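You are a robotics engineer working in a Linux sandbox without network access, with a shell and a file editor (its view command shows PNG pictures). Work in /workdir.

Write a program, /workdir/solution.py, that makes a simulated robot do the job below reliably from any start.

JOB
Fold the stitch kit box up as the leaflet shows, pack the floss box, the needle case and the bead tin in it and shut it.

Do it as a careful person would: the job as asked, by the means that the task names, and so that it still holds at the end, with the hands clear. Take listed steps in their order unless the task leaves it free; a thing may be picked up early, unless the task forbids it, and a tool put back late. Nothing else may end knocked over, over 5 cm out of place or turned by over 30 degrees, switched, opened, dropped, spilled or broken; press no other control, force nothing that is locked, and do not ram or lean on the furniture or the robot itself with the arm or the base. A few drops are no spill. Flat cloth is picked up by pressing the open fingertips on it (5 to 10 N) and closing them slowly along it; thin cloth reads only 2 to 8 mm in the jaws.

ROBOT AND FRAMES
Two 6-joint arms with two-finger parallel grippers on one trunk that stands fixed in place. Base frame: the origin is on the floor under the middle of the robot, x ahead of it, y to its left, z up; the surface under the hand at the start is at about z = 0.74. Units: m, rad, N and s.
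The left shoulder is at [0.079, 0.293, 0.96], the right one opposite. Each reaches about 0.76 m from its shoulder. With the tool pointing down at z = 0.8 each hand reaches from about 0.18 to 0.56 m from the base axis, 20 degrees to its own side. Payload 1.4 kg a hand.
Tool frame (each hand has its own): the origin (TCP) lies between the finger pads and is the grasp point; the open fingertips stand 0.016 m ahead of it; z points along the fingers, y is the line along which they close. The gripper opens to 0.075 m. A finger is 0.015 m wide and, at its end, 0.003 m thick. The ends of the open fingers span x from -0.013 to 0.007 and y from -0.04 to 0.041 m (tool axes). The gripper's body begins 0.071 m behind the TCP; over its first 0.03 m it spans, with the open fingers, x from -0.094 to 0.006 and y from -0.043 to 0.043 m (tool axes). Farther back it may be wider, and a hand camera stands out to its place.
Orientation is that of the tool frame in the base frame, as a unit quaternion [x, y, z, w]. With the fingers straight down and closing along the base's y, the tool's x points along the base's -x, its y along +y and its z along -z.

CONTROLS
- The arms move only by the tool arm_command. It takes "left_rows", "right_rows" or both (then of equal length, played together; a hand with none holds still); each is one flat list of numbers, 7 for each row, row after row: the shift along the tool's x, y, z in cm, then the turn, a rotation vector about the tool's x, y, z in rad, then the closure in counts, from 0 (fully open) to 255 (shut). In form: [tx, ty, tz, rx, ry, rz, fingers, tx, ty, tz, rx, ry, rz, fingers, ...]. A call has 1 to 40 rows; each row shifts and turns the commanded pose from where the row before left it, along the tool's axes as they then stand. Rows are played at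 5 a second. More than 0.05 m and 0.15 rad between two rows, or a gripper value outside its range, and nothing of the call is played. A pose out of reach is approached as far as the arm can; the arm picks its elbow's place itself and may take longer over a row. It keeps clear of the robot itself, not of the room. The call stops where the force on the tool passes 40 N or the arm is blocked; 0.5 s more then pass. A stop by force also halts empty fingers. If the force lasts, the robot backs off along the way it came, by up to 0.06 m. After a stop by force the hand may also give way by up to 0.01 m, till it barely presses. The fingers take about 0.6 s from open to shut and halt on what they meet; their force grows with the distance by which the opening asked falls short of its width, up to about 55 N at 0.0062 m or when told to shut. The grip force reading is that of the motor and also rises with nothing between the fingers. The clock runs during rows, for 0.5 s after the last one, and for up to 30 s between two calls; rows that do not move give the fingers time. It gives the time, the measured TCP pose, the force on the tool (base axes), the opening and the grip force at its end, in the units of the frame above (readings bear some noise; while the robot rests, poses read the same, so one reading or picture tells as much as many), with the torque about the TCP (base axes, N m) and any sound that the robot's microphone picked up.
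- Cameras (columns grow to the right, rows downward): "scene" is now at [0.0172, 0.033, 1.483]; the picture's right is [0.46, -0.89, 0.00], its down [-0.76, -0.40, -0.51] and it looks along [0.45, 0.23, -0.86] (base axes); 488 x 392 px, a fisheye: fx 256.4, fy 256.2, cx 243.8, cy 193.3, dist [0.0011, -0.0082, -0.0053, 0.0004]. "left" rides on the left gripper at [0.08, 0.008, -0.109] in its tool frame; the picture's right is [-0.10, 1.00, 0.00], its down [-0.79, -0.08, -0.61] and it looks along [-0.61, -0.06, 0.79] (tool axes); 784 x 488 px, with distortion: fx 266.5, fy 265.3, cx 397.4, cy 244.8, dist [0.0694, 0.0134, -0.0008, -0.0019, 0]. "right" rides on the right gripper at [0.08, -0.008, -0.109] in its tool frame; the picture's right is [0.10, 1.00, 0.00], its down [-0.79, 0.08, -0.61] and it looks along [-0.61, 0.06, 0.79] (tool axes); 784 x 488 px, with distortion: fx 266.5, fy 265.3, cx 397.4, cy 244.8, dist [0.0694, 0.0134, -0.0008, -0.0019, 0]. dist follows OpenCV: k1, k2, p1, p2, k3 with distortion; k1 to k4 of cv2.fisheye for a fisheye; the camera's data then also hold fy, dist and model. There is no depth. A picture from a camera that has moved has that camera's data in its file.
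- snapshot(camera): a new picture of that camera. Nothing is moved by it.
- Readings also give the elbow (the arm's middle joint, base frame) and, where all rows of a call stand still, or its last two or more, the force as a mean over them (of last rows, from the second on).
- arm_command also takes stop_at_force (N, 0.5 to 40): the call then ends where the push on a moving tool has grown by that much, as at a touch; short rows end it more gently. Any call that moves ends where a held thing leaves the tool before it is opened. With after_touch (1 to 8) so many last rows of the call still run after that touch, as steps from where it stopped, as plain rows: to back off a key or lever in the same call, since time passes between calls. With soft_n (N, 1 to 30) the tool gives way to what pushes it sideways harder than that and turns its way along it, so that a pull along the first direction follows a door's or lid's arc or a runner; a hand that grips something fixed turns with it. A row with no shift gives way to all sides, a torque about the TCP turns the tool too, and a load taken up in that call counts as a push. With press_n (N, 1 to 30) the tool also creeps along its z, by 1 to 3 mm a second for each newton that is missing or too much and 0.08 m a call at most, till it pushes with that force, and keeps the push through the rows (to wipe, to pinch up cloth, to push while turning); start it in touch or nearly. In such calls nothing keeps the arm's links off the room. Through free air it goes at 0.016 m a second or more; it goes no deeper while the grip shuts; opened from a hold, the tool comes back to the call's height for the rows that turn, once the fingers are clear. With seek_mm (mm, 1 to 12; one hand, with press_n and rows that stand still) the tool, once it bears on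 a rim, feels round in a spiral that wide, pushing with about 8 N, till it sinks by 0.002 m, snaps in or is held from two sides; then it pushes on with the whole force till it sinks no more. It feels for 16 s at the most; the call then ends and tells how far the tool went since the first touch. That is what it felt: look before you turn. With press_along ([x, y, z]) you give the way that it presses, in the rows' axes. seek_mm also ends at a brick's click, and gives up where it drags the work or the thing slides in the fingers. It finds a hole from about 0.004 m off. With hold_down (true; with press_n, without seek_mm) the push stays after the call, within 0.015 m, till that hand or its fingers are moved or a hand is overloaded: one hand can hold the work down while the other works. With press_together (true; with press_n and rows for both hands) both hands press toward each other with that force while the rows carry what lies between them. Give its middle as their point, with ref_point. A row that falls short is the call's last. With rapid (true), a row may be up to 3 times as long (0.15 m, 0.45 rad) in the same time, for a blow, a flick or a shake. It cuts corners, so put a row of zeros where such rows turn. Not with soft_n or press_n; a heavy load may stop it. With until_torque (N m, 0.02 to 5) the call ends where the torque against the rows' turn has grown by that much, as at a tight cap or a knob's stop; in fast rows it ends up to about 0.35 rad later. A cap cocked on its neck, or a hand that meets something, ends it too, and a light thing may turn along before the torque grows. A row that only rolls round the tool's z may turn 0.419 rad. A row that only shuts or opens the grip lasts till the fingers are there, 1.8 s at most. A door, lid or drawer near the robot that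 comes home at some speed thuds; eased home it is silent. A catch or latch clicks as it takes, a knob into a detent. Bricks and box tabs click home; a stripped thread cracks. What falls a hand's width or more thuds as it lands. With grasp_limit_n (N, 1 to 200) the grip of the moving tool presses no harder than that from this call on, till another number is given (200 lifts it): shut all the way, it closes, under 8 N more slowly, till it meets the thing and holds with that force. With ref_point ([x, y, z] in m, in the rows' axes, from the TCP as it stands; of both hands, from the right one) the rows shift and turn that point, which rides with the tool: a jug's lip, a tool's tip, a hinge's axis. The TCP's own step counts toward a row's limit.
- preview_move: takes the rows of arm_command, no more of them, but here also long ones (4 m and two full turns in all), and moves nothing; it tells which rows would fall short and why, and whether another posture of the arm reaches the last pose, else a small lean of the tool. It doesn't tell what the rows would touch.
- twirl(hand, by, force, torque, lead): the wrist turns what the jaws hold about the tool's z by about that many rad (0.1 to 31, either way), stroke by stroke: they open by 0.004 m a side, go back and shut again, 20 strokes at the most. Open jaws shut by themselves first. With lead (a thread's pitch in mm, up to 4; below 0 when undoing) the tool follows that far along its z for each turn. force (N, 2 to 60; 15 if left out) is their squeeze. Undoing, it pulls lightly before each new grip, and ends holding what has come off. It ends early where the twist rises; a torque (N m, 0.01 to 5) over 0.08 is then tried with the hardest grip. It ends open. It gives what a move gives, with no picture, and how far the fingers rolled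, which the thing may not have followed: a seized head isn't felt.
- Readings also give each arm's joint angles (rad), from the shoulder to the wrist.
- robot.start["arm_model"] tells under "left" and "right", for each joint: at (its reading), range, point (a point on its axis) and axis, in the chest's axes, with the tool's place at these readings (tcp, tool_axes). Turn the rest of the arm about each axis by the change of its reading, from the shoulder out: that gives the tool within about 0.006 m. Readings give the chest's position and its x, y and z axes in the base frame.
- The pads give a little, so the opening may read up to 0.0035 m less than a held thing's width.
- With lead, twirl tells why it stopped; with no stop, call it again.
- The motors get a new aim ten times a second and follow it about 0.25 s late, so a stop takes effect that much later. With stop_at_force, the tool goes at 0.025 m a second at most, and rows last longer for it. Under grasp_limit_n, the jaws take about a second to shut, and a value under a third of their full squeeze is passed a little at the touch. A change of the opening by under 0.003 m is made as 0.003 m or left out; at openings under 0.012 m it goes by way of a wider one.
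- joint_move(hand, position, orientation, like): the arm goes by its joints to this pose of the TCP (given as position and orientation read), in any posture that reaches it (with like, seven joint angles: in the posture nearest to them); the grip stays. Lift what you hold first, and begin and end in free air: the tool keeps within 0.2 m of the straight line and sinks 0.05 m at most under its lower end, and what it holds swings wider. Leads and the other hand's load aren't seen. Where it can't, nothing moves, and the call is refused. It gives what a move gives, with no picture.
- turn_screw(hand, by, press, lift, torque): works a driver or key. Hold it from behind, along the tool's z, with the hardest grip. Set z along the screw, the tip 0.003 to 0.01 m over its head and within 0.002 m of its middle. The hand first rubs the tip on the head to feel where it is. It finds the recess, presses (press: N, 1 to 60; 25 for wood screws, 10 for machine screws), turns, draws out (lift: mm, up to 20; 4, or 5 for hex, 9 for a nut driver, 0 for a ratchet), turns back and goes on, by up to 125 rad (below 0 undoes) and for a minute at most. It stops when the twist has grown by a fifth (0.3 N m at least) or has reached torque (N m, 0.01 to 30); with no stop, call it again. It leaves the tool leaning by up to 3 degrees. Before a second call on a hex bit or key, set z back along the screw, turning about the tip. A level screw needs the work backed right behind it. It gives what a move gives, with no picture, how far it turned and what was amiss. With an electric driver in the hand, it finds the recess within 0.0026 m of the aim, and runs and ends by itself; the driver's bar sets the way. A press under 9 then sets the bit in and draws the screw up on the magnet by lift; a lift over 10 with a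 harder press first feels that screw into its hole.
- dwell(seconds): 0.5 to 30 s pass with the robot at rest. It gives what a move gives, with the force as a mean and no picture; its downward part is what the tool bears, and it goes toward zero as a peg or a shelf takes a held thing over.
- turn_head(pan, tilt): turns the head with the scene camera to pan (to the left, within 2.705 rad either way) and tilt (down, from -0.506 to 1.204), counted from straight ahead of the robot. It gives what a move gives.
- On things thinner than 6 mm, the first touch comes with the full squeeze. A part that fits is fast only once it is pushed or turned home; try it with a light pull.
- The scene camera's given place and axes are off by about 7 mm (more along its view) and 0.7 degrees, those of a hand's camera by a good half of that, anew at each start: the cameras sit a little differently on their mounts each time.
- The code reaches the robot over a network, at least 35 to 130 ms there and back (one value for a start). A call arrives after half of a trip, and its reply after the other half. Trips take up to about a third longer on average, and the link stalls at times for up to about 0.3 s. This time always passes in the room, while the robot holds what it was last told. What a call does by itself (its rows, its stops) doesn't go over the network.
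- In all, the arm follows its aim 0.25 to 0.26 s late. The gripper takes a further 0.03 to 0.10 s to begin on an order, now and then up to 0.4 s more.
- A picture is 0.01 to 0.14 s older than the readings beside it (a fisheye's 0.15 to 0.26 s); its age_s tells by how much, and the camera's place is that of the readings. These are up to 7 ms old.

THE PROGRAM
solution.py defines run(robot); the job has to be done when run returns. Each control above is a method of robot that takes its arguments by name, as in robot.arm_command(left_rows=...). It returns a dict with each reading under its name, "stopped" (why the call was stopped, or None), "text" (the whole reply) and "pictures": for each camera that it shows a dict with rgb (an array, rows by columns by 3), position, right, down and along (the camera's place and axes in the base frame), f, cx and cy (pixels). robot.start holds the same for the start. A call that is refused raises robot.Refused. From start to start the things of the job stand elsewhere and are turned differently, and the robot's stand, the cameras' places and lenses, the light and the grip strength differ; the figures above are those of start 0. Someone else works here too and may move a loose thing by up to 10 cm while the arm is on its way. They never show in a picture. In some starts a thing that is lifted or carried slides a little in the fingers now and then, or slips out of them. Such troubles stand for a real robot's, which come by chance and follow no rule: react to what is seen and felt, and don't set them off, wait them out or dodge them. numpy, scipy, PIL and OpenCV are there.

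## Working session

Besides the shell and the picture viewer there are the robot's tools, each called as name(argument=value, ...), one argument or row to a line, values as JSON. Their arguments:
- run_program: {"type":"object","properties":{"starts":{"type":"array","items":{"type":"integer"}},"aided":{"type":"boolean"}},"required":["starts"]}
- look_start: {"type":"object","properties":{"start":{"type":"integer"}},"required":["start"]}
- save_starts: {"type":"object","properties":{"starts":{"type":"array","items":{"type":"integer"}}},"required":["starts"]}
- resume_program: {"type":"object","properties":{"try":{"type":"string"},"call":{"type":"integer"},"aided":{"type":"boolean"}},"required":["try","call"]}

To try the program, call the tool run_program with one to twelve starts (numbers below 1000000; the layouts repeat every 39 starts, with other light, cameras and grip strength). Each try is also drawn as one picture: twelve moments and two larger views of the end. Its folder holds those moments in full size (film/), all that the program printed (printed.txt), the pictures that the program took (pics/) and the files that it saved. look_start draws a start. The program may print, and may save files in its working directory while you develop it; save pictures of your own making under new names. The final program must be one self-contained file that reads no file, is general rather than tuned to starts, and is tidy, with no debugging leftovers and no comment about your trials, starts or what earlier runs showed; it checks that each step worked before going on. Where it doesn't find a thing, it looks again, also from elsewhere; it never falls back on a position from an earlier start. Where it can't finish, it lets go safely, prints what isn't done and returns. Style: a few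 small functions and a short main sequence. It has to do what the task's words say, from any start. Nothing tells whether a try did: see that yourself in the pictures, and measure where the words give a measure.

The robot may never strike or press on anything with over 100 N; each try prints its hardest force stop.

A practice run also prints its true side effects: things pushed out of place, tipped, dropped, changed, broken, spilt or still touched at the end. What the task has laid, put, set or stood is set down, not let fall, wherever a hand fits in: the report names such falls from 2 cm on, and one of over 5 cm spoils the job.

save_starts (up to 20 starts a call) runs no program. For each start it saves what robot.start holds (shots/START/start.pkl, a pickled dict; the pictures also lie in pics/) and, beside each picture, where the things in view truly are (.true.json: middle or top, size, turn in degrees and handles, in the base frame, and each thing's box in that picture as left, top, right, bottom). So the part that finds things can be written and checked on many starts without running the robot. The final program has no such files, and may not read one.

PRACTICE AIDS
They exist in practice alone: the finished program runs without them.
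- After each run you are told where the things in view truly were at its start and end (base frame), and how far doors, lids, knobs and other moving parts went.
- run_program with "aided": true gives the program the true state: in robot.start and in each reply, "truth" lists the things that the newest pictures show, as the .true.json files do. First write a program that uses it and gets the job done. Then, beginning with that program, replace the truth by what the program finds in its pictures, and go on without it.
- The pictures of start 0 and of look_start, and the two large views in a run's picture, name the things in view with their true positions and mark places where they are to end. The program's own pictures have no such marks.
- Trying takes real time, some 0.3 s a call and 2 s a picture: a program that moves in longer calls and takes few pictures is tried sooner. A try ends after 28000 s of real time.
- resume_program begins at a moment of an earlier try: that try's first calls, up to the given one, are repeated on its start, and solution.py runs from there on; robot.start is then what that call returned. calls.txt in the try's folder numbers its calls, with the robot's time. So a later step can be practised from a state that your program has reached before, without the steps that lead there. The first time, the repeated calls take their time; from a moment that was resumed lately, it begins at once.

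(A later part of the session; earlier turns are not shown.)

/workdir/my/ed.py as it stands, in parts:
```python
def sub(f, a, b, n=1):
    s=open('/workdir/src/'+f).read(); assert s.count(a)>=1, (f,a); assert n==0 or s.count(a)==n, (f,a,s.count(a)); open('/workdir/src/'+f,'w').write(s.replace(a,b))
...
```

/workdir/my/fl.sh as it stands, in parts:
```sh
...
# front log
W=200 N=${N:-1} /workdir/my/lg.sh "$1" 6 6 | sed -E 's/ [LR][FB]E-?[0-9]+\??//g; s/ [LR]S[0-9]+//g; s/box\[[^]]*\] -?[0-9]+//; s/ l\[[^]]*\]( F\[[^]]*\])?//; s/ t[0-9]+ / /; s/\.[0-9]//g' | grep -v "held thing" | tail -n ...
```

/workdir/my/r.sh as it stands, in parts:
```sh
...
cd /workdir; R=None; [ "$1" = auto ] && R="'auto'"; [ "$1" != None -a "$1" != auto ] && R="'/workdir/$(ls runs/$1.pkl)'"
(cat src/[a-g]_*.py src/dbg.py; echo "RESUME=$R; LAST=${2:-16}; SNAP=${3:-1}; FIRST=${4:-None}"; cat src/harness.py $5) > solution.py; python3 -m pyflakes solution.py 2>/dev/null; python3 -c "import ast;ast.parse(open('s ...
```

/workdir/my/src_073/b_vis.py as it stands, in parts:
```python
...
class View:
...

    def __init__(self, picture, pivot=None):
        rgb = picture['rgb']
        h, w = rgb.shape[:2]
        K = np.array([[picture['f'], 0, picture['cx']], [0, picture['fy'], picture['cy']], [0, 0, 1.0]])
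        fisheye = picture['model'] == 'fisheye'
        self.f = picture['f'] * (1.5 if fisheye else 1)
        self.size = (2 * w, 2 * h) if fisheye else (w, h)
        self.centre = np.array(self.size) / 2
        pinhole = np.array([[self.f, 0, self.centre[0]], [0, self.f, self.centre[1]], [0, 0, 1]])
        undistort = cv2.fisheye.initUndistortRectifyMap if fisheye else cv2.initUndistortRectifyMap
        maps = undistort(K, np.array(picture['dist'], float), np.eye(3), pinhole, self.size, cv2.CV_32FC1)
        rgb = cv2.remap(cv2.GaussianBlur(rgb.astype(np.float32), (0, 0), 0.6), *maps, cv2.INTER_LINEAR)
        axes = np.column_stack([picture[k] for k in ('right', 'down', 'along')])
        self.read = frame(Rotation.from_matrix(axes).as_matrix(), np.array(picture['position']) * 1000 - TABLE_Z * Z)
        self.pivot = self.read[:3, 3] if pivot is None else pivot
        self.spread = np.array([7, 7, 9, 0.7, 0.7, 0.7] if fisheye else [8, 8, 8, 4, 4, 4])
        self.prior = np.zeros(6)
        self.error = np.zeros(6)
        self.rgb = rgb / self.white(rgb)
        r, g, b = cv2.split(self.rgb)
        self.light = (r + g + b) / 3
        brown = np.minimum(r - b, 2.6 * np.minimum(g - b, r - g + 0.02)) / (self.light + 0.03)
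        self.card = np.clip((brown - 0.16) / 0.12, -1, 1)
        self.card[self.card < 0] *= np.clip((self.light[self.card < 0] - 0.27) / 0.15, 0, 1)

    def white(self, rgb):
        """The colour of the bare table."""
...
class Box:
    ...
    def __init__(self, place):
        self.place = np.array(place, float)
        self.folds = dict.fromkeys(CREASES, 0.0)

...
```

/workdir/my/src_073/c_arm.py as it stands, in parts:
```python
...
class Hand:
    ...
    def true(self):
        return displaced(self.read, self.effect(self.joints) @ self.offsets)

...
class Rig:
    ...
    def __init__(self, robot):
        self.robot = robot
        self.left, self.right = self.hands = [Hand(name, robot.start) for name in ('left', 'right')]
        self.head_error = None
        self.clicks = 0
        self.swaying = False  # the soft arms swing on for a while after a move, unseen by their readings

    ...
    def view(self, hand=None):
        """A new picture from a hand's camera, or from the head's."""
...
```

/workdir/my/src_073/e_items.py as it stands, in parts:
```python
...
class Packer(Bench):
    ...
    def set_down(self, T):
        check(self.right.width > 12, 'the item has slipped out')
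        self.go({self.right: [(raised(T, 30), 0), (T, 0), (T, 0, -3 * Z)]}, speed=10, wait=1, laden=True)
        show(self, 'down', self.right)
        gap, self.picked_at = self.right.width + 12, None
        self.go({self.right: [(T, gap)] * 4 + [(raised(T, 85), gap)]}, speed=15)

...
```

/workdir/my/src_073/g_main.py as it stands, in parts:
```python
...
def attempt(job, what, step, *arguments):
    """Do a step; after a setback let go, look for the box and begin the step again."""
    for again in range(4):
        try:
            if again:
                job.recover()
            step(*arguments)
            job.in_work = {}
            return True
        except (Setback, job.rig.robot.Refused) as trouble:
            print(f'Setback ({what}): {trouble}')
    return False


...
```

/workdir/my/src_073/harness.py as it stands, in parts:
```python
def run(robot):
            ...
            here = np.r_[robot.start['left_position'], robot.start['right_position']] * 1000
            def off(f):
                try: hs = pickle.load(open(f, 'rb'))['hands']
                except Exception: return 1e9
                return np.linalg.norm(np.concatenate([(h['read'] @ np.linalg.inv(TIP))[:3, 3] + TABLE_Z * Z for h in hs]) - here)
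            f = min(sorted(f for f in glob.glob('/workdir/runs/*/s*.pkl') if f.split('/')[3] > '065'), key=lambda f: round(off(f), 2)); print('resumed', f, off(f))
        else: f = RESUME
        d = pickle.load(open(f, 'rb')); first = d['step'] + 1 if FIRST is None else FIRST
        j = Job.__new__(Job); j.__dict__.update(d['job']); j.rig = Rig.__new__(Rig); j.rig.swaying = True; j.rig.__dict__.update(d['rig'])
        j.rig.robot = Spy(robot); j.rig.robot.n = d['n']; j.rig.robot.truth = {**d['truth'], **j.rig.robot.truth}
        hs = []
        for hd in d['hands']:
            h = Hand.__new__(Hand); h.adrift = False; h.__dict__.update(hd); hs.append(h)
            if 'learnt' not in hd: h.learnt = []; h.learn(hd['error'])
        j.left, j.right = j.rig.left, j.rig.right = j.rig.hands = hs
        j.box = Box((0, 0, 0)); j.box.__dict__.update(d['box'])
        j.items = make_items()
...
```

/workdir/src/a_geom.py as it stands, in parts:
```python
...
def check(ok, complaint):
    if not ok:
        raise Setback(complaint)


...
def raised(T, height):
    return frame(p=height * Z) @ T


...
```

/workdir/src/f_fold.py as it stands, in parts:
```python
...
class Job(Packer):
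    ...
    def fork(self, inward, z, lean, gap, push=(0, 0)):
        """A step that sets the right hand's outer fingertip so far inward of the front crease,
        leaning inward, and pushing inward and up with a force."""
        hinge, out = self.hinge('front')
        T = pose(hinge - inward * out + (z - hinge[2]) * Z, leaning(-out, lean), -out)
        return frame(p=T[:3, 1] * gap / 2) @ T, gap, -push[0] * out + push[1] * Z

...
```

View /workdir/my/a.png

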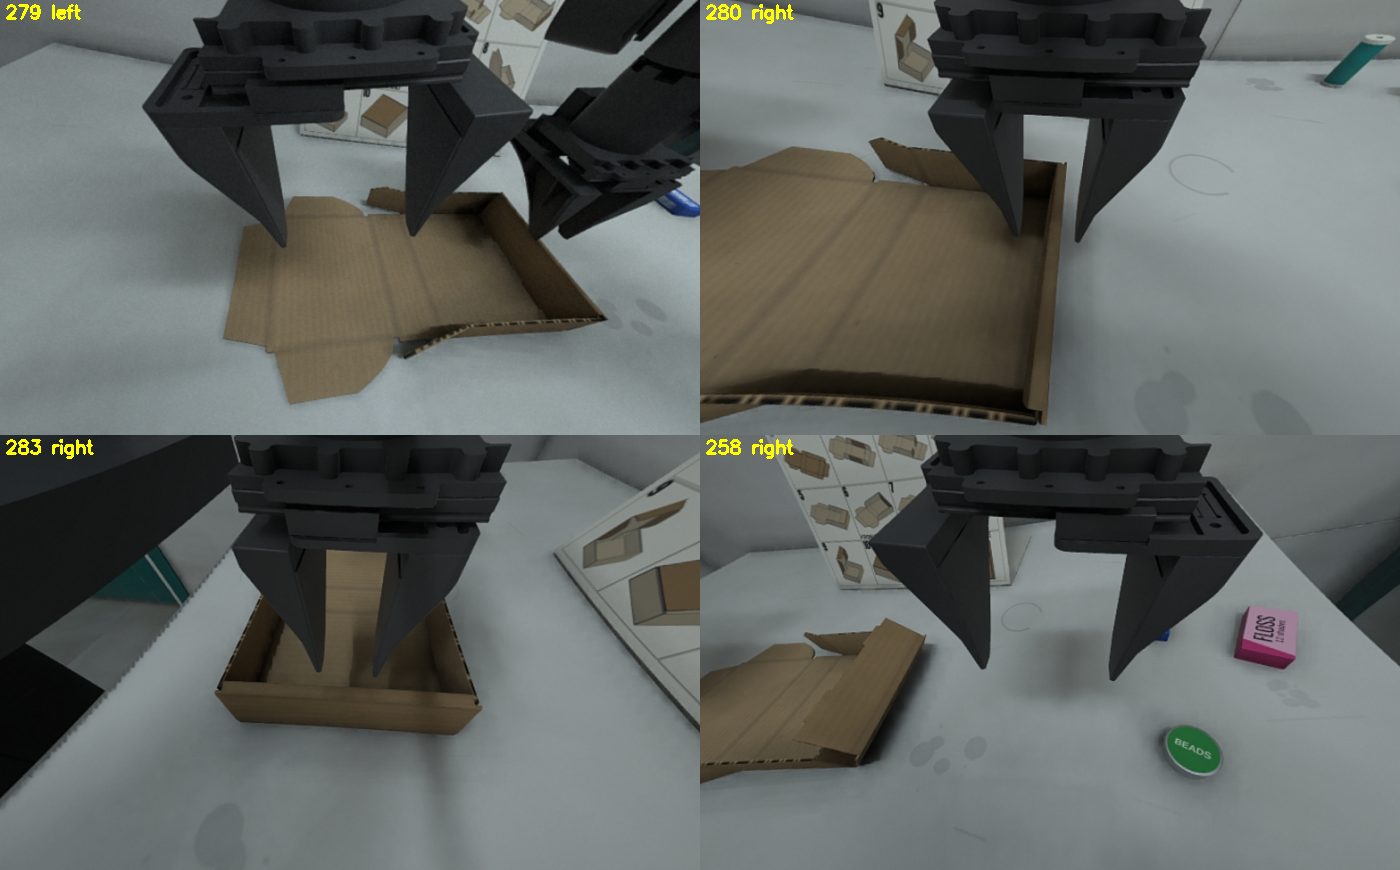

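```bash
cd /workdir; sed -n 184,196p runs/074_start1015/calls.txt | tr '\n' ';'; cat > solution.py <<'E'
def run(robot):
    r=robot.start
    print(*[(k,r[k]) for k in ('right_position','right_orientation','right_ft_force','right_grip_width','left_position')])
    t={}
    for c in ('right','left','scene'):
        for x in robot.snapshot(camera=c)['truth']: t[x['name']]=x
    print('STATE',t['stitch kit box']['centre'],t['stitch kit box']['tilt'],*[(k[15:],round(x['now'],1)) for k,x in t.items() if abs(x.get('now',0))>1])
E
```

```text
184 363.9 s snapshot;185 371.3 s arm_command;186 373.8 s arm_command;187 375.9 s arm_command;188 380.2 s arm_command;189 382.2 s arm_command;190 389.4 s arm_command;191 392.8 s arm_command;192 396.6 s arm_command;193 398.9 s arm_command;194 400.8 s arm_command;195 402.9 s arm_command;196 403.0 s snapshot;
```

resume_program(
  try="074_start1015",
  call=189,
  aided=true,
)

```text
start 1015: the program ran to its end; ended at 383 s after 3 calls; force stops 0; side effects: hw box is still touched; hw box front is still touched; hw box inner is still touched; picture: runs/078_start1015/film.png
truly, at the start (base frame, m): stitch kit box middle [0.372, 0.085, 0.741], turned -22.0 degrees; floss box middle [0.577, -0.222, 0.75], turned 142.0 degrees; stitch kit box inside top [0.372, 0.086, 0.743], turned -22.0 degrees; needle case middle [0.286, -0.151, 0.748], turned 163.0 degrees; bead tin middle [0.451, -0.123, 0.749], turned -140.0 degrees; stitch kit box left side middle [0.269, 0.127, 0.741], turned to 0.0 degrees (shut 90.0, open 0.0); stitch kit box left back ear middle [0.306, 0.215, 0.741], turned to 0.0 degrees (shut 90.0, open 0.0); stitch kit box left front ear middle [0.232, 0.037, 0.741], turned to -0.0 degrees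 (shut 90.0, open 0.0); stitch kit box back wall middle [0.408, 0.173, 0.741], turned to -0.0 degrees (shut 90.0, open 0.0); stitch kit box front wall middle [0.335, -0.004, 0.741], turned to -0.0 degrees (shut 90.0, open 0.0); stitch kit box inner wall middle [0.314, -0.054, 0.741], turned to 0.0 degrees (shut 90.0, open 0.0); stitch kit box wall top middle [0.325, -0.029, 0.741], turned to -0.0 degrees (shut 90.0, open 0.0); stitch kit box right side middle [0.474, 0.043, 0.741], turned to 0.0 degrees (shut 90.0, open 0.0); stitch kit box left lid wing middle [0.351, 0.298, 0.741], turned to 0.0 degrees (shut 90.0, open 0.0); stitch kit box lid middle [0.443, 0.257, 0.741], turned to 0.0 degrees (shut 90.0, open 0.0); stitch kit box right front ear middle [0.437, -0.047, 0.741], turned to -0.0 degrees (shut 90.0, open 0.0)
truly, at the end (base frame, m): stitch kit box middle [0.401, 0.074, 0.741], turned 1.0 degrees; floss box middle [0.508, -0.366, 0.75], turned 171.0 degrees; stitch kit box inside top [0.401, 0.075, 0.743], turned 1.0 degrees; needle case middle [0.327, -0.368, 0.748], turned 166.0 degrees; bead tin middle [0.362, -0.478, 0.749], turned 165.0 degrees; stitch kit box front wall middle [0.403, 0.002, 0.766], turned to 89.2 degrees (shut 90.0, open 0.0); stitch kit box inner wall middle [0.403, 0.012, 0.768], turned to 99.5 degrees (shut 90.0, open 0.0); stitch kit box wall top middle [0.403, 0.005, 0.791], turned to 72.7 degrees (shut 90.0, open 0.0); stitch kit box left front ear middle [0.345, 0.004, 0.766], turned to 89.5 degrees (shut 90.0, open 0.0); stitch kit box back wall middle [0.399, 0.169, 0.741], turned to 0.2 degrees (shut 90.0, open 0.0); stitch kit box left side middle [0.314, 0.072, 0.766], turned to 88.3 degrees (shut 90.0, open 0.0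); stitch kit box right side middle [0.488, 0.076, 0.766], turned to 90.4 degrees (shut 90.0, open 0.0); stitch kit box left back ear middle [0.306, 0.166, 0.765], turned to -13.3 degrees (shut 90.0, open 0.0); stitch kit box right back ear middle [0.495, 0.17, 0.765], turned to -20.2 degrees (shut 90.0, open 0.0); stitch kit box lid middle [0.397, 0.26, 0.742], turned to 0.0 degrees (shut 90.0, open 0.0); stitch kit box left lid wing middle [0.297, 0.26, 0.742], turned to 0.0 degrees (shut 90.0, open 0.0)
truly, parts that move: stitch kit box left side turns from 90 (shut) to 0 (open) degrees: 0 at the start, 0 to 147.2 on the way, 88.3 at the end; stitch kit box left back ear turns from 90 (shut) to 0 (open) degrees: 0 at the start, -29.7 to 0.2 on the way, -13.3 at the end; stitch kit box left front ear turns from 90 (shut) to 0 (open) degrees: -0 at the start, -29.7 to 158.2 on the way, 89.5 at the end; stitch kit box back wall turns from 90 (shut) to 0 (open) degrees: -0 at the start, -0.5 to 0.2 on the way, 0.2 at the end; stitch kit box front wall turns from 90 (shut) to 0 (open) degrees: -0 at the start, -0 to 90.5 on the way, 89.2 at the end; stitch kit box inner wall turns from 90 (shut) to 0 (open) degrees: 0 at the start, -0.2 to 99.5 on the way, 99.5 at the end; stitch kit box wall top turns from 90 (shut) to 0 (open) degrees: -0 at the start, -0 to 97.5 on the way, 72.7 at the end; stitch kit box right side turns from 90 (shut) to 0 (open) degrees: 0 at the start, 0 to 151.3 on the way, 90.4 at the end
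('right_position', [0.3972, 0.0224, 0.767]) ('right_orientation', [0.009, 0.999, 0.04, 0.014]) ('right_ft_force', [3.4, 3.0, -2.0]) ('right_grip_width', 0.0154) ('left_position', [0.3953, 0.11, 0.7487])
STATE [0.401, 0.074, 0.741] 0 ('front wall', 89.2) ('inner wall', 99.5) ('wall top', 72.7) ('left front ear', 89.5) ('right front ear', 89.6) ('left side', 88.3) ('right side', 90.4) ('left back ear', -13.3) ('right back ear', -20.2)
```

```bash
cd /workdir; cat > solution.py <<'E'
def run(robot):
    def state(tag,r):
        t={}
        for c in ('right',):
            for x in robot.snapshot(camera=c)['truth']: t[x['name']]=x
        print(tag,r['right_position'],r['right_ft_force'],r['right_grip_width'],r['right_gripper_force'],'click' in r['text'],*[round(t.get('stitch kit box '+k,{'now':-1})['now'],1) for k in('front wall','wall top','inner wall')])
    for gap in (10.8,7.5,0,28):
        r=robot.arm_command(right_rows=[0,0,0,0,0,0,255*(1-gap/75)]*6,grasp_limit_n=50); state(gap,r)
E
```

```text
(no output)
```

resume_program(
  try="074_start1015",
  call=189,
  aided=true,
)

```text
start 1015: the program ran to its end; ended at 390 s after 8 calls; force stops 0; side effects: hw box is still touched; picture: runs/079_start1015/film.png
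truly, at the start (base frame, m): stitch kit box middle [0.372, 0.085, 0.741], turned -22.0 degrees; floss box middle [0.577, -0.222, 0.75], turned 142.0 degrees; stitch kit box inside top [0.372, 0.086, 0.743], turned -22.0 degrees; needle case middle [0.286, -0.151, 0.748], turned 163.0 degrees; bead tin middle [0.451, -0.123, 0.749], turned -140.0 degrees; stitch kit box left side middle [0.269, 0.127, 0.741], turned to 0.0 degrees (shut 90.0, open 0.0); stitch kit box left back ear middle [0.306, 0.215, 0.741], turned to 0.0 degrees (shut 90.0, open 0.0); stitch kit box left front ear middle [0.232, 0.037, 0.741], turned to -0.0 degrees (shut 90.0, open 0.0); stitch kit box back wall middle [0.408, 0.173, 0.741], turned to -0.0 degrees (shut 90.0, open 0.0); stitch kit box front wall middle [0.335, -0.004, 0.741], turned to -0.0 degrees (shut 90.0, open 0.0); stitch kit box inner wall middle [0.314, -0.054, 0.741], turned to 0.0 degrees (shut 90.0, open 0.0); stitch kit box wall top middle [0.325, -0.029, 0.741], turned to -0.0 degrees (shut 90.0, open 0.0); stitch kit box right side middle [0.474, 0.043, 0.741], turned to 0.0 degrees (shut 90.0, open 0.0); stitch kit box left lid wing middle [0.351, 0.298, 0.741], turned to 0.0 degrees (shut 90.0, open 0.0); stitch kit box lid middle [0.443, 0.257, 0.741], turned to 0.0 degrees (shut 90.0, open 0.0); stitch kit box right front ear middle [0.437, -0.047, 0.741], turned to -0.0 degrees (shut 90.0, open 0.0)
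truly, at the end (base frame, m): stitch kit box middle [0.401, 0.073, 0.741], turned 1.0 degrees; floss box middle [0.508, -0.366, 0.75], turned 171.0 degrees; stitch kit box inside top [0.401, 0.075, 0.743], turned 1.0 degrees; needle case middle [0.327, -0.368, 0.748], turned 166.0 degrees; bead tin middle [0.362, -0.478, 0.749], turned 165.0 degrees; stitch kit box front wall middle [0.403, 0.001, 0.766], turned to 89.5 degrees (shut 90.0, open 0.0); stitch kit box inner wall middle [0.403, 0.008, 0.767], turned to 100.2 degrees (shut 90.0, open 0.0); stitch kit box wall top middle [0.403, 0.005, 0.79], turned to 78.8 degrees (shut 90.0, open 0.0); stitch kit box left front ear middle [0.345, 0.003, 0.766], turned to 89.6 degrees (shut 90.0, open 0.0); stitch kit box back wall middle [0.399, 0.169, 0.741], turned to 0.0 degrees (shut 90.0, open 0.0); stitch kit box left side middle [0.314, 0.071, 0.766], turned to 88.7 degrees (shut 90.0, open 0.0); stitch kit box right side middle [0.488, 0.075, 0.766], turned to 90.3 degrees (shut 90.0, open 0.0); stitch kit box left back ear middle [0.306, 0.165, 0.765], turned to -13.3 degrees (shut 90.0, open 0.0); stitch kit box right back ear middle [0.495, 0.169, 0.766], turned to -20.2 degrees (shut 90.0, open 0.0); stitch kit box lid middle [0.397, 0.259, 0.742], turned to 0.1 degrees (shut 90.0, open 0.0); stitch kit box left lid wing middle [0.297, 0.26, 0.742], turned to 0.0 degrees (shut 90.0, open 0.0)
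truly, parts that move: stitch kit box left side turns from 90 (shut) to 0 (open) degrees: 0 at the start, 0 to 88.8 on the way, 88.7 at the end; stitch kit box left back ear turns from 90 (shut) to 0 (open) degrees: 0 at the start, -13.3 to 0 on the way, -13.3 at the end; stitch kit box left front ear turns from 90 (shut) to 0 (open) degrees: -0 at the start, -0 to 89.8 on the way, 89.6 at the end; stitch kit box back wall turns from 90 (shut) to 0 (open) degrees: -0 at the start, -0 to 0.2 on the way, 0 at the end; stitch kit box front wall turns from 90 (shut) to 0 (open) degrees: -0 at the start, -0 to 90.3 on the way, 89.5 at the end; stitch kit box inner wall turns from 90 (shut) to 0 (open) degrees: 0 at the start, 0 to 102 on the way, 100.2 at the end; stitch kit box wall top turns from 90 (shut) to 0 (open) degrees: -0 at the start, -0 to 78.9 on the way, 78.8 at the end; stitch kit box right side turns from 90 (shut) to 0 (open) degrees: 0 at the start, 0 to 90.4 on the way, 90.3 at the end
10.8 [0.396, 0.0197, 0.7658] [-0.8, -1.2, -0.9] 0.0106 1.8 False 89.6 78.2 100.8
7.5 [0.396, 0.0194, 0.7659] [-0.3, -1.2, 0.2] 0.0092 10.5 False 90.1 78.9 101.5
0 [0.396, 0.0194, 0.7659] [-0.2, -0.7, 0.4] 0.0084 47.9 False 90.3 78.5 102.0
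28 [0.396, 0.0194, 0.7659] [-0.3, 0.6, 0.2] 0.0274 0.1 False 89.5 78.8 100.2
```

```bash
cd /workdir; grep -lE " gap[0-9]+ " runs/*/log.txt | sed 's/runs.//; s/_start.*//' | uniq | tr '\n' ' '; echo; grep -E " gap([0-9]|1[0-3]) " runs/*/log.txt | sed -E 's/runs.//; s/.log.txt//; s/ [LR][FB]E-?[0-9]+\??//g; s/ [LR]S[0-9]+//g; s/box\[[^]]*\] -?[0-9]+//; s/ t[0-9]+ / /g; s/ +/ /g' | cut -c1-130 | tail -40
```

```text
036 041 043 054 058 059 060 062 063 064 066 067 068 069 070 072 073 075 
036_start19:112 gap0 r[ 1. -72.4 7.6] F[-3 -3 0] w8 | FW90 WT67 IW113
```

```bash
cd /workdir; for r in 034 035 036 037 038 039 040 041; do for d in runs/${r}_*; do [ -f $d/log.txt ] && { echo "== $d"; grep -E "FW(8[5-9]|9)|click" $d/log.txt | sed -E 's/ [LR][FB]E-?[0-9]+\??//g; s/ [LR]S[0-9]+//g; s/box\[[^]]*\] -?[0-9]+//; s/ t[0-9]+ / /g; s/ l\[[^]]*\]( F\[[^]]*\])?//; s/ +/ /g' | cut -c1-100 | head -9; }; done; done | head -90
```

```text
== runs/034_start19
 91 f70 r[ 0.9 -75.4 52.7] F[ 1 5 -2] | FW85 WT25 IW2
 94 up r[ -3. -78.7 44.9] F[0 3 0] w58 | FW88 WT29 IW4
 95 at r[ -3.2 -65.7 43. ] F[ 2 3 -1] w55 | FW98 WT34 IW6
 99 l0 r[ -3.5 -64.9 33.1] F[-1 0 -1] w21 | FW94 WT130 IW5
101 shut r[ -2.7 -69.4 32.1] F[-1 -1 -8] w16 | FW90 WT139 IW7
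102 down r[ -2.9 -70.3 30.5] F[ 1 1 -21] w16 | FW90 WT142 IW3
103 hard r[ -3.1 -70.1 31.7] F[ 5 6 -10] w14 | FW89 WT157 IW-13
== runs/035_start19
 99 f70 r[ 2.2 -74.5 54.5] F[ 0 3 -3] | FW86 WT34 IW2
102 up r[ 1. -76.9 46.1] F[-3 1 2] w58 | FW88 WT34 IW2
103 at r[ 0.1 -69.4 41.8] F[ 1 5 -1] w55 | FW91 WT53 IW7
104 l35 r[ 0.2 -59.8 40.6] F[ 1 3 -2] w49 | FW91 WT73 IW10
105 l20 r[ 0.5 -56.8 34.1] F[-4 1 -4] w42 | FW91 WT93 IW12
106 l5 r[ 0.7 -61.3 29.8] F[ 4 5 -8] w32 | FW91 WT98 IW32
107 l0 r[ -0.6 -68.2 29.7] F[0 0 0] w19 | FW90 WT97 IW60
109 shut r[ -0.2 -68.1 28.8] F[-1 0 -7] w19 | FW90 WT98 IW60
110 down r[ -0.8 -68.6 26.9] F[ 2 2 -20] w19 | FW90 WT98 IW60
== runs/036_start19
102 up r[ 0. -77.7 45.6] F[ 5 4 -3] w58 | FW88 WT34 IW2
103 at r[ -0.4 -69.6 41.2] F[ 2 6 -1] w55 | FW91 WT54 IW7
104 l35 r[ -0.3 -61.9 41.1] F[ 2 4 -3] w49 | FW91 WT72 IW11
105 l20 r[ 0.6 -57.2 33.6] F[ 2 3 -4] w42 | FW91 WT93 IW13
106 l5 r[ 1. -60. 24.7] F[ 4 4 -6] w35 | FW91 WT98 IW35
107 l0 r[ 1.1 -61.6 5.4] F[ 6 6 -9] w32 | FW90 WT98 IW52
109 gap26 r[ 0.7 -63.6 6.6] F[1 2 1] w27 | FW90 WT97 IW60
110 gap20 r[ -1.1 -68.3 7.2] F[1 1 0] w20 | FW89 WT71 IW95
111 gap14 r[ -0. -69.7 7.4] F[-3 -1 0] w15 | FW90 WT70 IW106
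== runs/037_start19
122 look n138 place[388. 58.5 0.3] r[-1.5 -0.3 -3. 0.4 -2. -3.5] | FW90 WT70 IW108
123 touch r[ 1.6 -71.6 67.6] F[-1 0 0] w30 | FW90 WT70 IW108
124 press8 r[ 1.6 -71.6 67.6] F[0 0 0] w30 | FW90 WT70 IW108
125 press16 r[ 1.6 -71.6 67.6] F[0 1 0] w30 | FW90 WT70 IW108
126 press24 r[ 1.6 -71.6 67.6] F[-1 0 0] w30 | FW90 WT70 IW108
127 off r[ 1.6 -71.5 67.6] F[0 0 0] w30 | FW90 WT70 IW108
##### seat call 127 None FW90 WT70 IW108
132 look n2 place[387.8 58.5 0.3] | FW90 WT70 IW108
133 ear60 | FW90 WT70 IW108
== runs/038_start19
123 look n109 place[387.8 59.5 0.1] r[-1.4 -1.3 -1.4 0.1 -1.5 -3.4] | FW90 WT70 IW108
124 touch r[ 4.7 -67.5 55.3] F[ 1 2 -1] w31 | FW90 WT70 IW108
125 press8 r[ 2.9 -67.4 52.8] F[ 2 1 -8] w31 | FW90 WT70 IW108
126 press16 r[ 2.3 -67.3 52. ] F[ 1 1 -17] w31 | FW90 WT70 IW108
127 press24 r[ 0.9 -68.1 50.4] F[ 1 1 -26] w31 | FW90 WT70 IW107
128 off r[ 2.7 -69.4 89.5] F[-8 -7 1] w31 | FW90 WT70 IW108
##### seat call 128 None FW90 WT70 IW108
133 look n83 place[380.6 60.7 1.2] | FW90 WT70 IW108
134 ear60 | FW90 WT70 IW108
== runs/039_start19
149 look n187 place[387.1 56.8 0.2] r[-0.9 0.3 -2.7 0.3 -1.8 -3.4] | FW90 WT70 IW106
151 grip r[ 0.1 -71.5 27.7] F[-2 -1 -1] w10 | FW90 WT70 IW109
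152 down8 r[ -0.1 -71.8 26.2] F[ -3 -2 -11] w10 | FW90 WT70 IW109
153 down16 r[ 0. -72.3 22.3] F[ 0 0 -16] w10 | FW90 WT70 IW109
154 down24 r[ 1.7 -71.3 2.8] F[-2 0 0] w9 | FW90 WT76 IW104
155 down30 r[ 1.8 -73.2 -0.3] F[ 1 0 -27] w9 | FW90 WT76 IW104
157 rel r[ -0.4 -74.6 55.3] F[4 4 1] w40 | FW90 WT77 IW102
159 look n600 place[388.3 56.6 -0.7] h[-0.2 1.2 -6.2 0.1 -0. 0.1] r[-1.6 -1.8 -3.8 0.2 -2.3 -4.2] | 
##### seat2 call 159 None FW90 WT77 IW102
== runs/040_start19
161 look n104 place[389. 58.8 0.1] r[-1.8 -3.5 -2.4 0.2 -1.6 -3.5] | FW89.6 WT76.6 IW102.3
162 touch r[ 3.7 -69.5 52.6] F[-4 -3 0] w30 | FW89.6 WT76.6 IW102.3
 >>163 heard: click, click
163 press8 r[ 2.7 -69.1 50.7] F[ 0 -1 -10] w30 | FW89.5 WT80.8 IW98.2
164 press16 r[ 2. -68.7 49.2] F[ -1 0 -18] w30 | FW89.8 WT85.7 IW93.4
165 press24 r[ 1.2 -70.2 47.7] F[ 0 1 -26] w30 | FW89.8 WT85.9 IW93.2
166 off r[ 1.9 -71.1 84.7] F[2 3 2] w30 | FW89.4 WT86.3 IW92.8
##### seat3 call 166 None FW89.4 WT86.3 IW92.8
== runs/041_start19
102 up r[ 0.6 -77.6 45. ] F[-1 3 -1] w58 | FW88.5 WT34.1 IW2.4
103 at r[ 0. -70. 40.8] F[ 1 5 -1] w55 | FW90.7 WT54.2 IW7.1
104 l35 r[ -0. -60.8 40.9] F[ 1 3 -3] w49 | FW90.7 WT72.3 IW10.6
105 l20 r[ 0.6 -57. 33.8] F[ 7 6 -6] w42 | FW90.6 WT93.1 IW12.3
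106 l5 r[ 1.9 -59.6 23.3] F[ 1 2 -6] w36 | FW90.6 WT98.1 IW36.4
107 l0 r[ 1.8 -61.2 5.4] F[ 3 4 -9] w33 | FW90.5 WT97.8 IW51.5
108 gap24 r[ 1.6 -64.8 6.8] F[3 3 2] w26 | FW88.7 WT96.5 IW62.5
109 gap15 r[ 0.7 -70.5 7.2] F[1 0 0] w13 | FW89.4 WT70.4 IW104.0
110 gap15 r[ 0.1 -69.5 7.3] F[-3 -1 0] w16 | FW89.4 WT70.2 IW104.6
```

resume_program(
  try="075_start1035",
  call=270,
  aided=true,
)

```text
start 1035: the program ran to its end; ended at 539 s after 8 calls; force stops 0; side effects: hw box is still touched; picture: runs/080_start1035/film.png
truly, at the start (base frame, m): stitch kit box middle [0.363, 0.151, 0.741], turned 161.0 degrees; floss box middle [0.555, -0.205, 0.75], turned 1.0 degrees; stitch kit box inside top [0.363, 0.15, 0.743], turned 161.0 degrees; needle case middle [0.439, -0.165, 0.748], turned 149.0 degrees; bead tin middle [0.285, -0.236, 0.749], turned -87.0 degrees; stitch kit box right back ear middle [0.228, 0.098, 0.741], turned to 0.0 degrees (shut 90.0, open 0.0); stitch kit box back wall middle [0.332, 0.061, 0.741], turned to -0.0 degrees (shut 90.0, open 0.0); stitch kit box right lid wing middle [0.206, 0.006, 0.741], turned to 0.0 degrees (shut 90.0, open 0.0); stitch kit box lid middle [0.301, -0.024, 0.741], turned to 0.0 degrees (shut 90.0, open 0.0); stitch kit box right side middle [0.259, 0.188, 0.741], turned to 0.0 degrees (shut 90.0, open 0.0); stitch kit box lid flap middle [0.273, -0.106, 0.741], turned to 0.0 degrees (shut 90.0, open 0.0); stitch kit box left back ear middle [0.436, 0.025, 0.741], turned to 0.0 degrees (shut 90.0, open 0.0); stitch kit box left lid wing middle [0.395, -0.061, 0.741], turned to 0.0 degrees (shut 90.0, open 0.0); stitch kit box left side middle [0.468, 0.114, 0.741], turned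 to 0.0 degrees (shut 90.0, open 0.0); stitch kit box front wall middle [0.395, 0.242, 0.741], turned to -0.0 degrees (shut 90.0, open 0.0); stitch kit box right front ear middle [0.292, 0.28, 0.741], turned to -0.0 degrees (shut 90.0, open 0.0)
truly, at the end (base frame, m): stitch kit box middle [0.387, 0.068, 0.741], turned 2.0 degrees; floss box middle [0.473, -0.474, 0.75], turned -24.0 degrees; stitch kit box inside top [0.387, 0.069, 0.743], turned 2.0 degrees; needle case middle [0.508, -0.366, 0.748], turned 171.0 degrees; bead tin middle [0.333, -0.365, 0.749], turned -116.0 degrees; stitch kit box front wall middle [0.389, -0.004, 0.766], turned to 89.5 degrees (shut 90.0, open 0.0); stitch kit box inner wall middle [0.389, 0.003, 0.767], turned to 99.2 degrees (shut 90.0, open 0.0); stitch kit box wall top middle [0.389, -0.001, 0.79], turned to 79.8 degrees (shut 90.0, open 0.0); stitch kit box back wall middle [0.384, 0.163, 0.741], turned to -0.0 degrees (shut 90.0, open 0.0); stitch kit box left front ear middle [0.331, -0.002, 0.766], turned to 89.6 degrees (shut 90.0, open 0.0); stitch kit box right front ear middle [0.447, 0.001, 0.766], turned to 89.6 degrees (shut 90.0, open 0.0); stitch kit box left side middle [0.3, 0.065, 0.766], turned to 88.8 degrees (shut 90.0, open 0.0); stitch kit box left back ear middle [0.29, 0.159, 0.765], turned to -15.4 degrees (shut 90.0, open 0.0); stitch kit box right side middle [0.474, 0.071, 0.766], turned to 89.7 degrees (shut 90.0, open 0.0); stitch kit box right back ear middle [0.479, 0.165, 0.765], turned to -18.6 degrees (shut 90.0, open 0.0); stitch kit box lid middle [0.381, 0.254, 0.741], turned to 0.0 degrees (shut 90.0, open 0.0)
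truly, parts that move: stitch kit box right back ear turns from 90 (shut) to 0 (open) degrees: 0 at the start, -42.6 to 0.2 on the way, -18.6 at the end; stitch kit box back wall turns from 90 (shut) to 0 (open) degrees: -0 at the start, -0.4 to 0.2 on the way, -0 at the end; stitch kit box right lid wing turns from 90 (shut) to 0 (open) degrees: 0 at the start, 0 to 0.1 on the way, 0.1 at the end; stitch kit box lid turns from 90 (shut) to 0 (open) degrees: 0 at the start, -0.2 to 0.1 on the way, 0 at the end; stitch kit box right side turns from 90 (shut) to 0 (open) degrees: 0 at the start, 0 to 150.4 on the way, 89.7 at the end; stitch kit box lid flap turns from 90 (shut) to 0 (open) degrees: 0 at the start, 0 to 0 on the way, -0 at the end; stitch kit box left back ear turns from 90 (shut) to 0 (open) degrees: 0 at the start, -33.9 to 0.1 on the way, -15.4 at the end; stitch kit box left lid wing turns from 90 (shut) to 0 (open) degrees: 0 at the start, 0 to 0 on the way, 0 at the end
10.8 [0.3818, 0.0057, 0.7621] [0.0, 0.2, 0.2] 0.0094 8.1 False 89.8 79.7 100.7
7.5 [0.3817, 0.0059, 0.7623] [-1.3, -1.5, -0.3] 0.009 21.5 True 90.1 79.8 100.7
0 [0.3817, 0.006, 0.7625] [-1.0, -2.1, 0.5] 0.0085 60.0 False 90.4 79.3 101.3
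28 [0.3819, 0.006, 0.7627] [-0.9, -2.8, -0.7] 0.0286 0.0 False 89.5 79.8 99.2
```

```bash
cd /workdir; grep -n "def hook_tabs" -A18 src/f_fold.py; grep -n "def withdraw" -A9 src/e_items.py;  grep -n "def set_down" -A9 src/e_items.py; grep -n "def view" -A16 src/c_arm.py; grep -n "white" src/*.py
```

```text
145:    def hook_tabs(self, held):
146-        """Squeeze the double wall, draw its foot to the slots with a finger pad, and push it down into them."""
147-        for gap in (24, 14):
148-            self.go({self.right: [self.fork(-1.5, 9, 0, gap)]}, speed=3, wait=5, grasp_limit_n=50)
149-            show(self, f'gap{gap}', self.right)
150-        out = self.hinge('front')[1]
151-        for steps in ([(9, 4, 0), (24, 4, 0), (24, 10, 0), (24, 16, 0)], [(20, 16, 8), (16, 16, 14), (12, 13, 16)], [(10, 9, 14), (10, 4, 6)]):
152-            self.go({self.right: [self.fork(-20, z, -5, 28, (-outward, -down)) for z, outward, down in steps],
153-                     self.left: [(held, 0, -22 * Z - 0.5 * outward * out) for _, outward, _ in steps]}, speed=5, wait=1)
154-            show(self, 'hook', self.right, self.left)
155-        self.go({self.right: [self.fork(-12, 12, 0, 34), self.fork(-12, 70, 0, 34)], self.left: [(held, 0, -18 * Z)]}, speed=15)
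156-
157-    def seat_front(self):
158-        """Press on the top of the double wall to push its tabs home."""
159-        self.travel({self.right: pose(self.at(0, -67, 77), leaning(Y, 3), -X)}, 30)
160-        self.look(self.right)
161-        top = pose(self.at(0, -67, 52), leaning(Y, 3), -X)
162-        self.go({self.right: [(raised(top, 12), 30), (top, 30), (top, 30, -22 * Z)]}, speed=8, wait=3)
163-        show(self, 'seated', self.right)
9:    def withdraw(self):
10-        """Put back the item that is held, and take both hands clear."""
11-        if self.picked_at is not None and self.right.width > 12:
12-            self.go({self.right: [(raised(T, 65 - T[2, 3]), 0) for T in (self.right.true(), self.picked_at)]}, speed=20)
13-            self.set_down(self.picked_at)
14-        self.picked_at = None
15-        super().withdraw()
16-
17-    def floor(self, place):
18-        """The height on which a thing stands there."""
114:    def set_down(self, T):
115-        check(self.right.width > 12, 'the item has slipped out')
116-        self.go({self.right: [(raised(T, 30), 0), (T, 0), (T, 0, -3 * Z)]}, speed=10, wait=1, laden=True)
117-        show(self, 'down', self.right)
118-        gap, self.picked_at = self.right.width + 12, None
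119-        self.go({self.right: [(T, gap)] * 4 + [(raised(T, 85), gap)]}, speed=15)
120-
121-    def clear_place(self):
122-        """Put the items that are in the way, or hard to reach, aside on the right."""
123-        for _ in range(6):
215:    def view(self, hand=None):
216-        """A new picture from a hand's camera, or from the head's."""
217-        name = hand.name if hand else 'scene'
218-        if hand and self.swaying:
219-            self.dwell(1.6)
220-        view = View(self.robot.snapshot(camera=name)['pictures'][name], hand and hand.read[:3, 3])
221-        if hand:
222-            view.read[:3, 3] += hand.read[:3, :3] @ hand.mount
223-            view.prior = view.error = hand.usual_error()
224-            if len(hand.learnt) > 1:
225-                view.spread = np.array([5, 5, 5, 1.5, 1.5, 1.5])
226-        elif self.head_error is not None:
227-            view.prior = view.error = self.head_error
228-            view.spread = view.spread / 20
229-        return view
230-
231-    def find_mount(self, hand):
src/b_vis.py:5:    """A picture, undistorted and white-balanced, with its camera's place."""
src/b_vis.py:25:        self.rgb = rgb / self.white(rgb)
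src/b_vis.py:32:    def white(self, rgb):
src/b_vis.py:35:        sample, white = rgb[pixels[:, 1], pixels[:, 0]], np.ones(3)
src/b_vis.py:39:            grey = (np.ptp(sample / white, axis=1) < tint * (sample / white).sum(1)) & (total > 30)
src/b_vis.py:42:            white = np.median(sample[grey & (total >= np.percentile(total[grey], 75))], 0)
src/b_vis.py:43:        return white
```

```bash
cd /workdir; cat > /tmp/e.py <<'E'
exec(open('/workdir/my/ed.py').read())
sub('b_vis.py','def __init__(self, picture, pivot=None):','def __init__(self, picture, pivot=None, usual_white=0):')
sub('b_vis.py','''        self.rgb = rgb / self.white(rgb)
''','''        self.white = self.table_colour(rgb)
        if (self.white < 0.75 * usual_white).any():  # the card fills the picture
            self.white = usual_white
        self.rgb = rgb / self.white
''')
sub('b_vis.py','''    def white(self, rgb):
        """The colour of the bare table."""
''','''    def table_colour(self, rgb):
''')
sub('c_arm.py','''hand and hand.read[:3, 3])
''','''hand and hand.read[:3, 3], self.whites.get(name, 0))
        self.whites.setdefault(name, view.white)
''')
sub('c_arm.py','''        self.head_error = None
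''','''        self.head_error = None
        self.whites = {}  # the table's colour in each camera's first picture
''')
sub('harness.py','j.rig.swaying = True;','j.rig.swaying = True; j.rig.whites = {};')
sub('f_fold.py','for gap in (24, 14):','for gap in (24, 10.8):')
sub('f_fold.py','[self.fork(-12, 12, 0, 34), self.fork(-12, 70, 0, 34)]','[self.fork(-14, 12, 0, 34), self.fork(-28, 16, 0, 62), self.fork(-28, 85, 0, 62)]')
sub('e_items.py','''        if self.picked_at is not None and self.right.width > 12:
            self.go({self.right: [(raised(T, 65 - T[2, 3]), 0) for T in (self.right.true(), self.picked_at)]}, speed=20)
            self.set_down(self.picked_at)
''','''        if self.picked_at is not None:
            self.go({self.right: [(raised(T, 65 - T[2, 3]), 0) for T in (self.right.true(), self.picked_at)]}, speed=20)
            if self.right.width > 12:
                self.set_down(self.picked_at)
''')
sub('e_items.py','''        check(self.right.width > 12, 'the item has slipped out')
        self.go({self.right: [(raised(T, 30), 0), (T, 0), (T, 0, -3 * Z)]}, speed=10, wait=1, laden=True)
''','''        """Let the arm's swaying die down, lower the item till it rests, and let go."""
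        self.go({self.right: [(raised(T, 30), 0)]}, speed=10, wait=5, laden=True)
        check(self.right.width > 12, 'the item has slipped out')
        self.go({self.right: [(T, 0), (T, 0, -3 * Z)]}, speed=6, wait=1, laden=True)
''')
sub('g_main.py','for again in range(4):','for again in range(6):')
E
python3 /tmp/e.py; grep -n "set_down(T)" -B3 src/e_items.py; my/r.sh None 16 0; for s in 1054 1055 1074 1081 1082 1027 1041 1049 1024 1036 1038 1040; do echo -n "$s:$((s%39)) "; done
```

```text
134-            closing = np.cross(Z, unit(self.right.away(spot)))
135-            T = pose((*spot, 5), rot(closing, lean) @ -Z, closing)
136-            self.go({self.right: [(raised(T, 30), 0)]}, speed=25, laden=True)
137:            self.set_down(T)
1054:1 1055:2 1074:21 1081:28 1082:29 1027:13 1041:27 1049:35 1024:10 1036:22 1038:24 1040:26 
```

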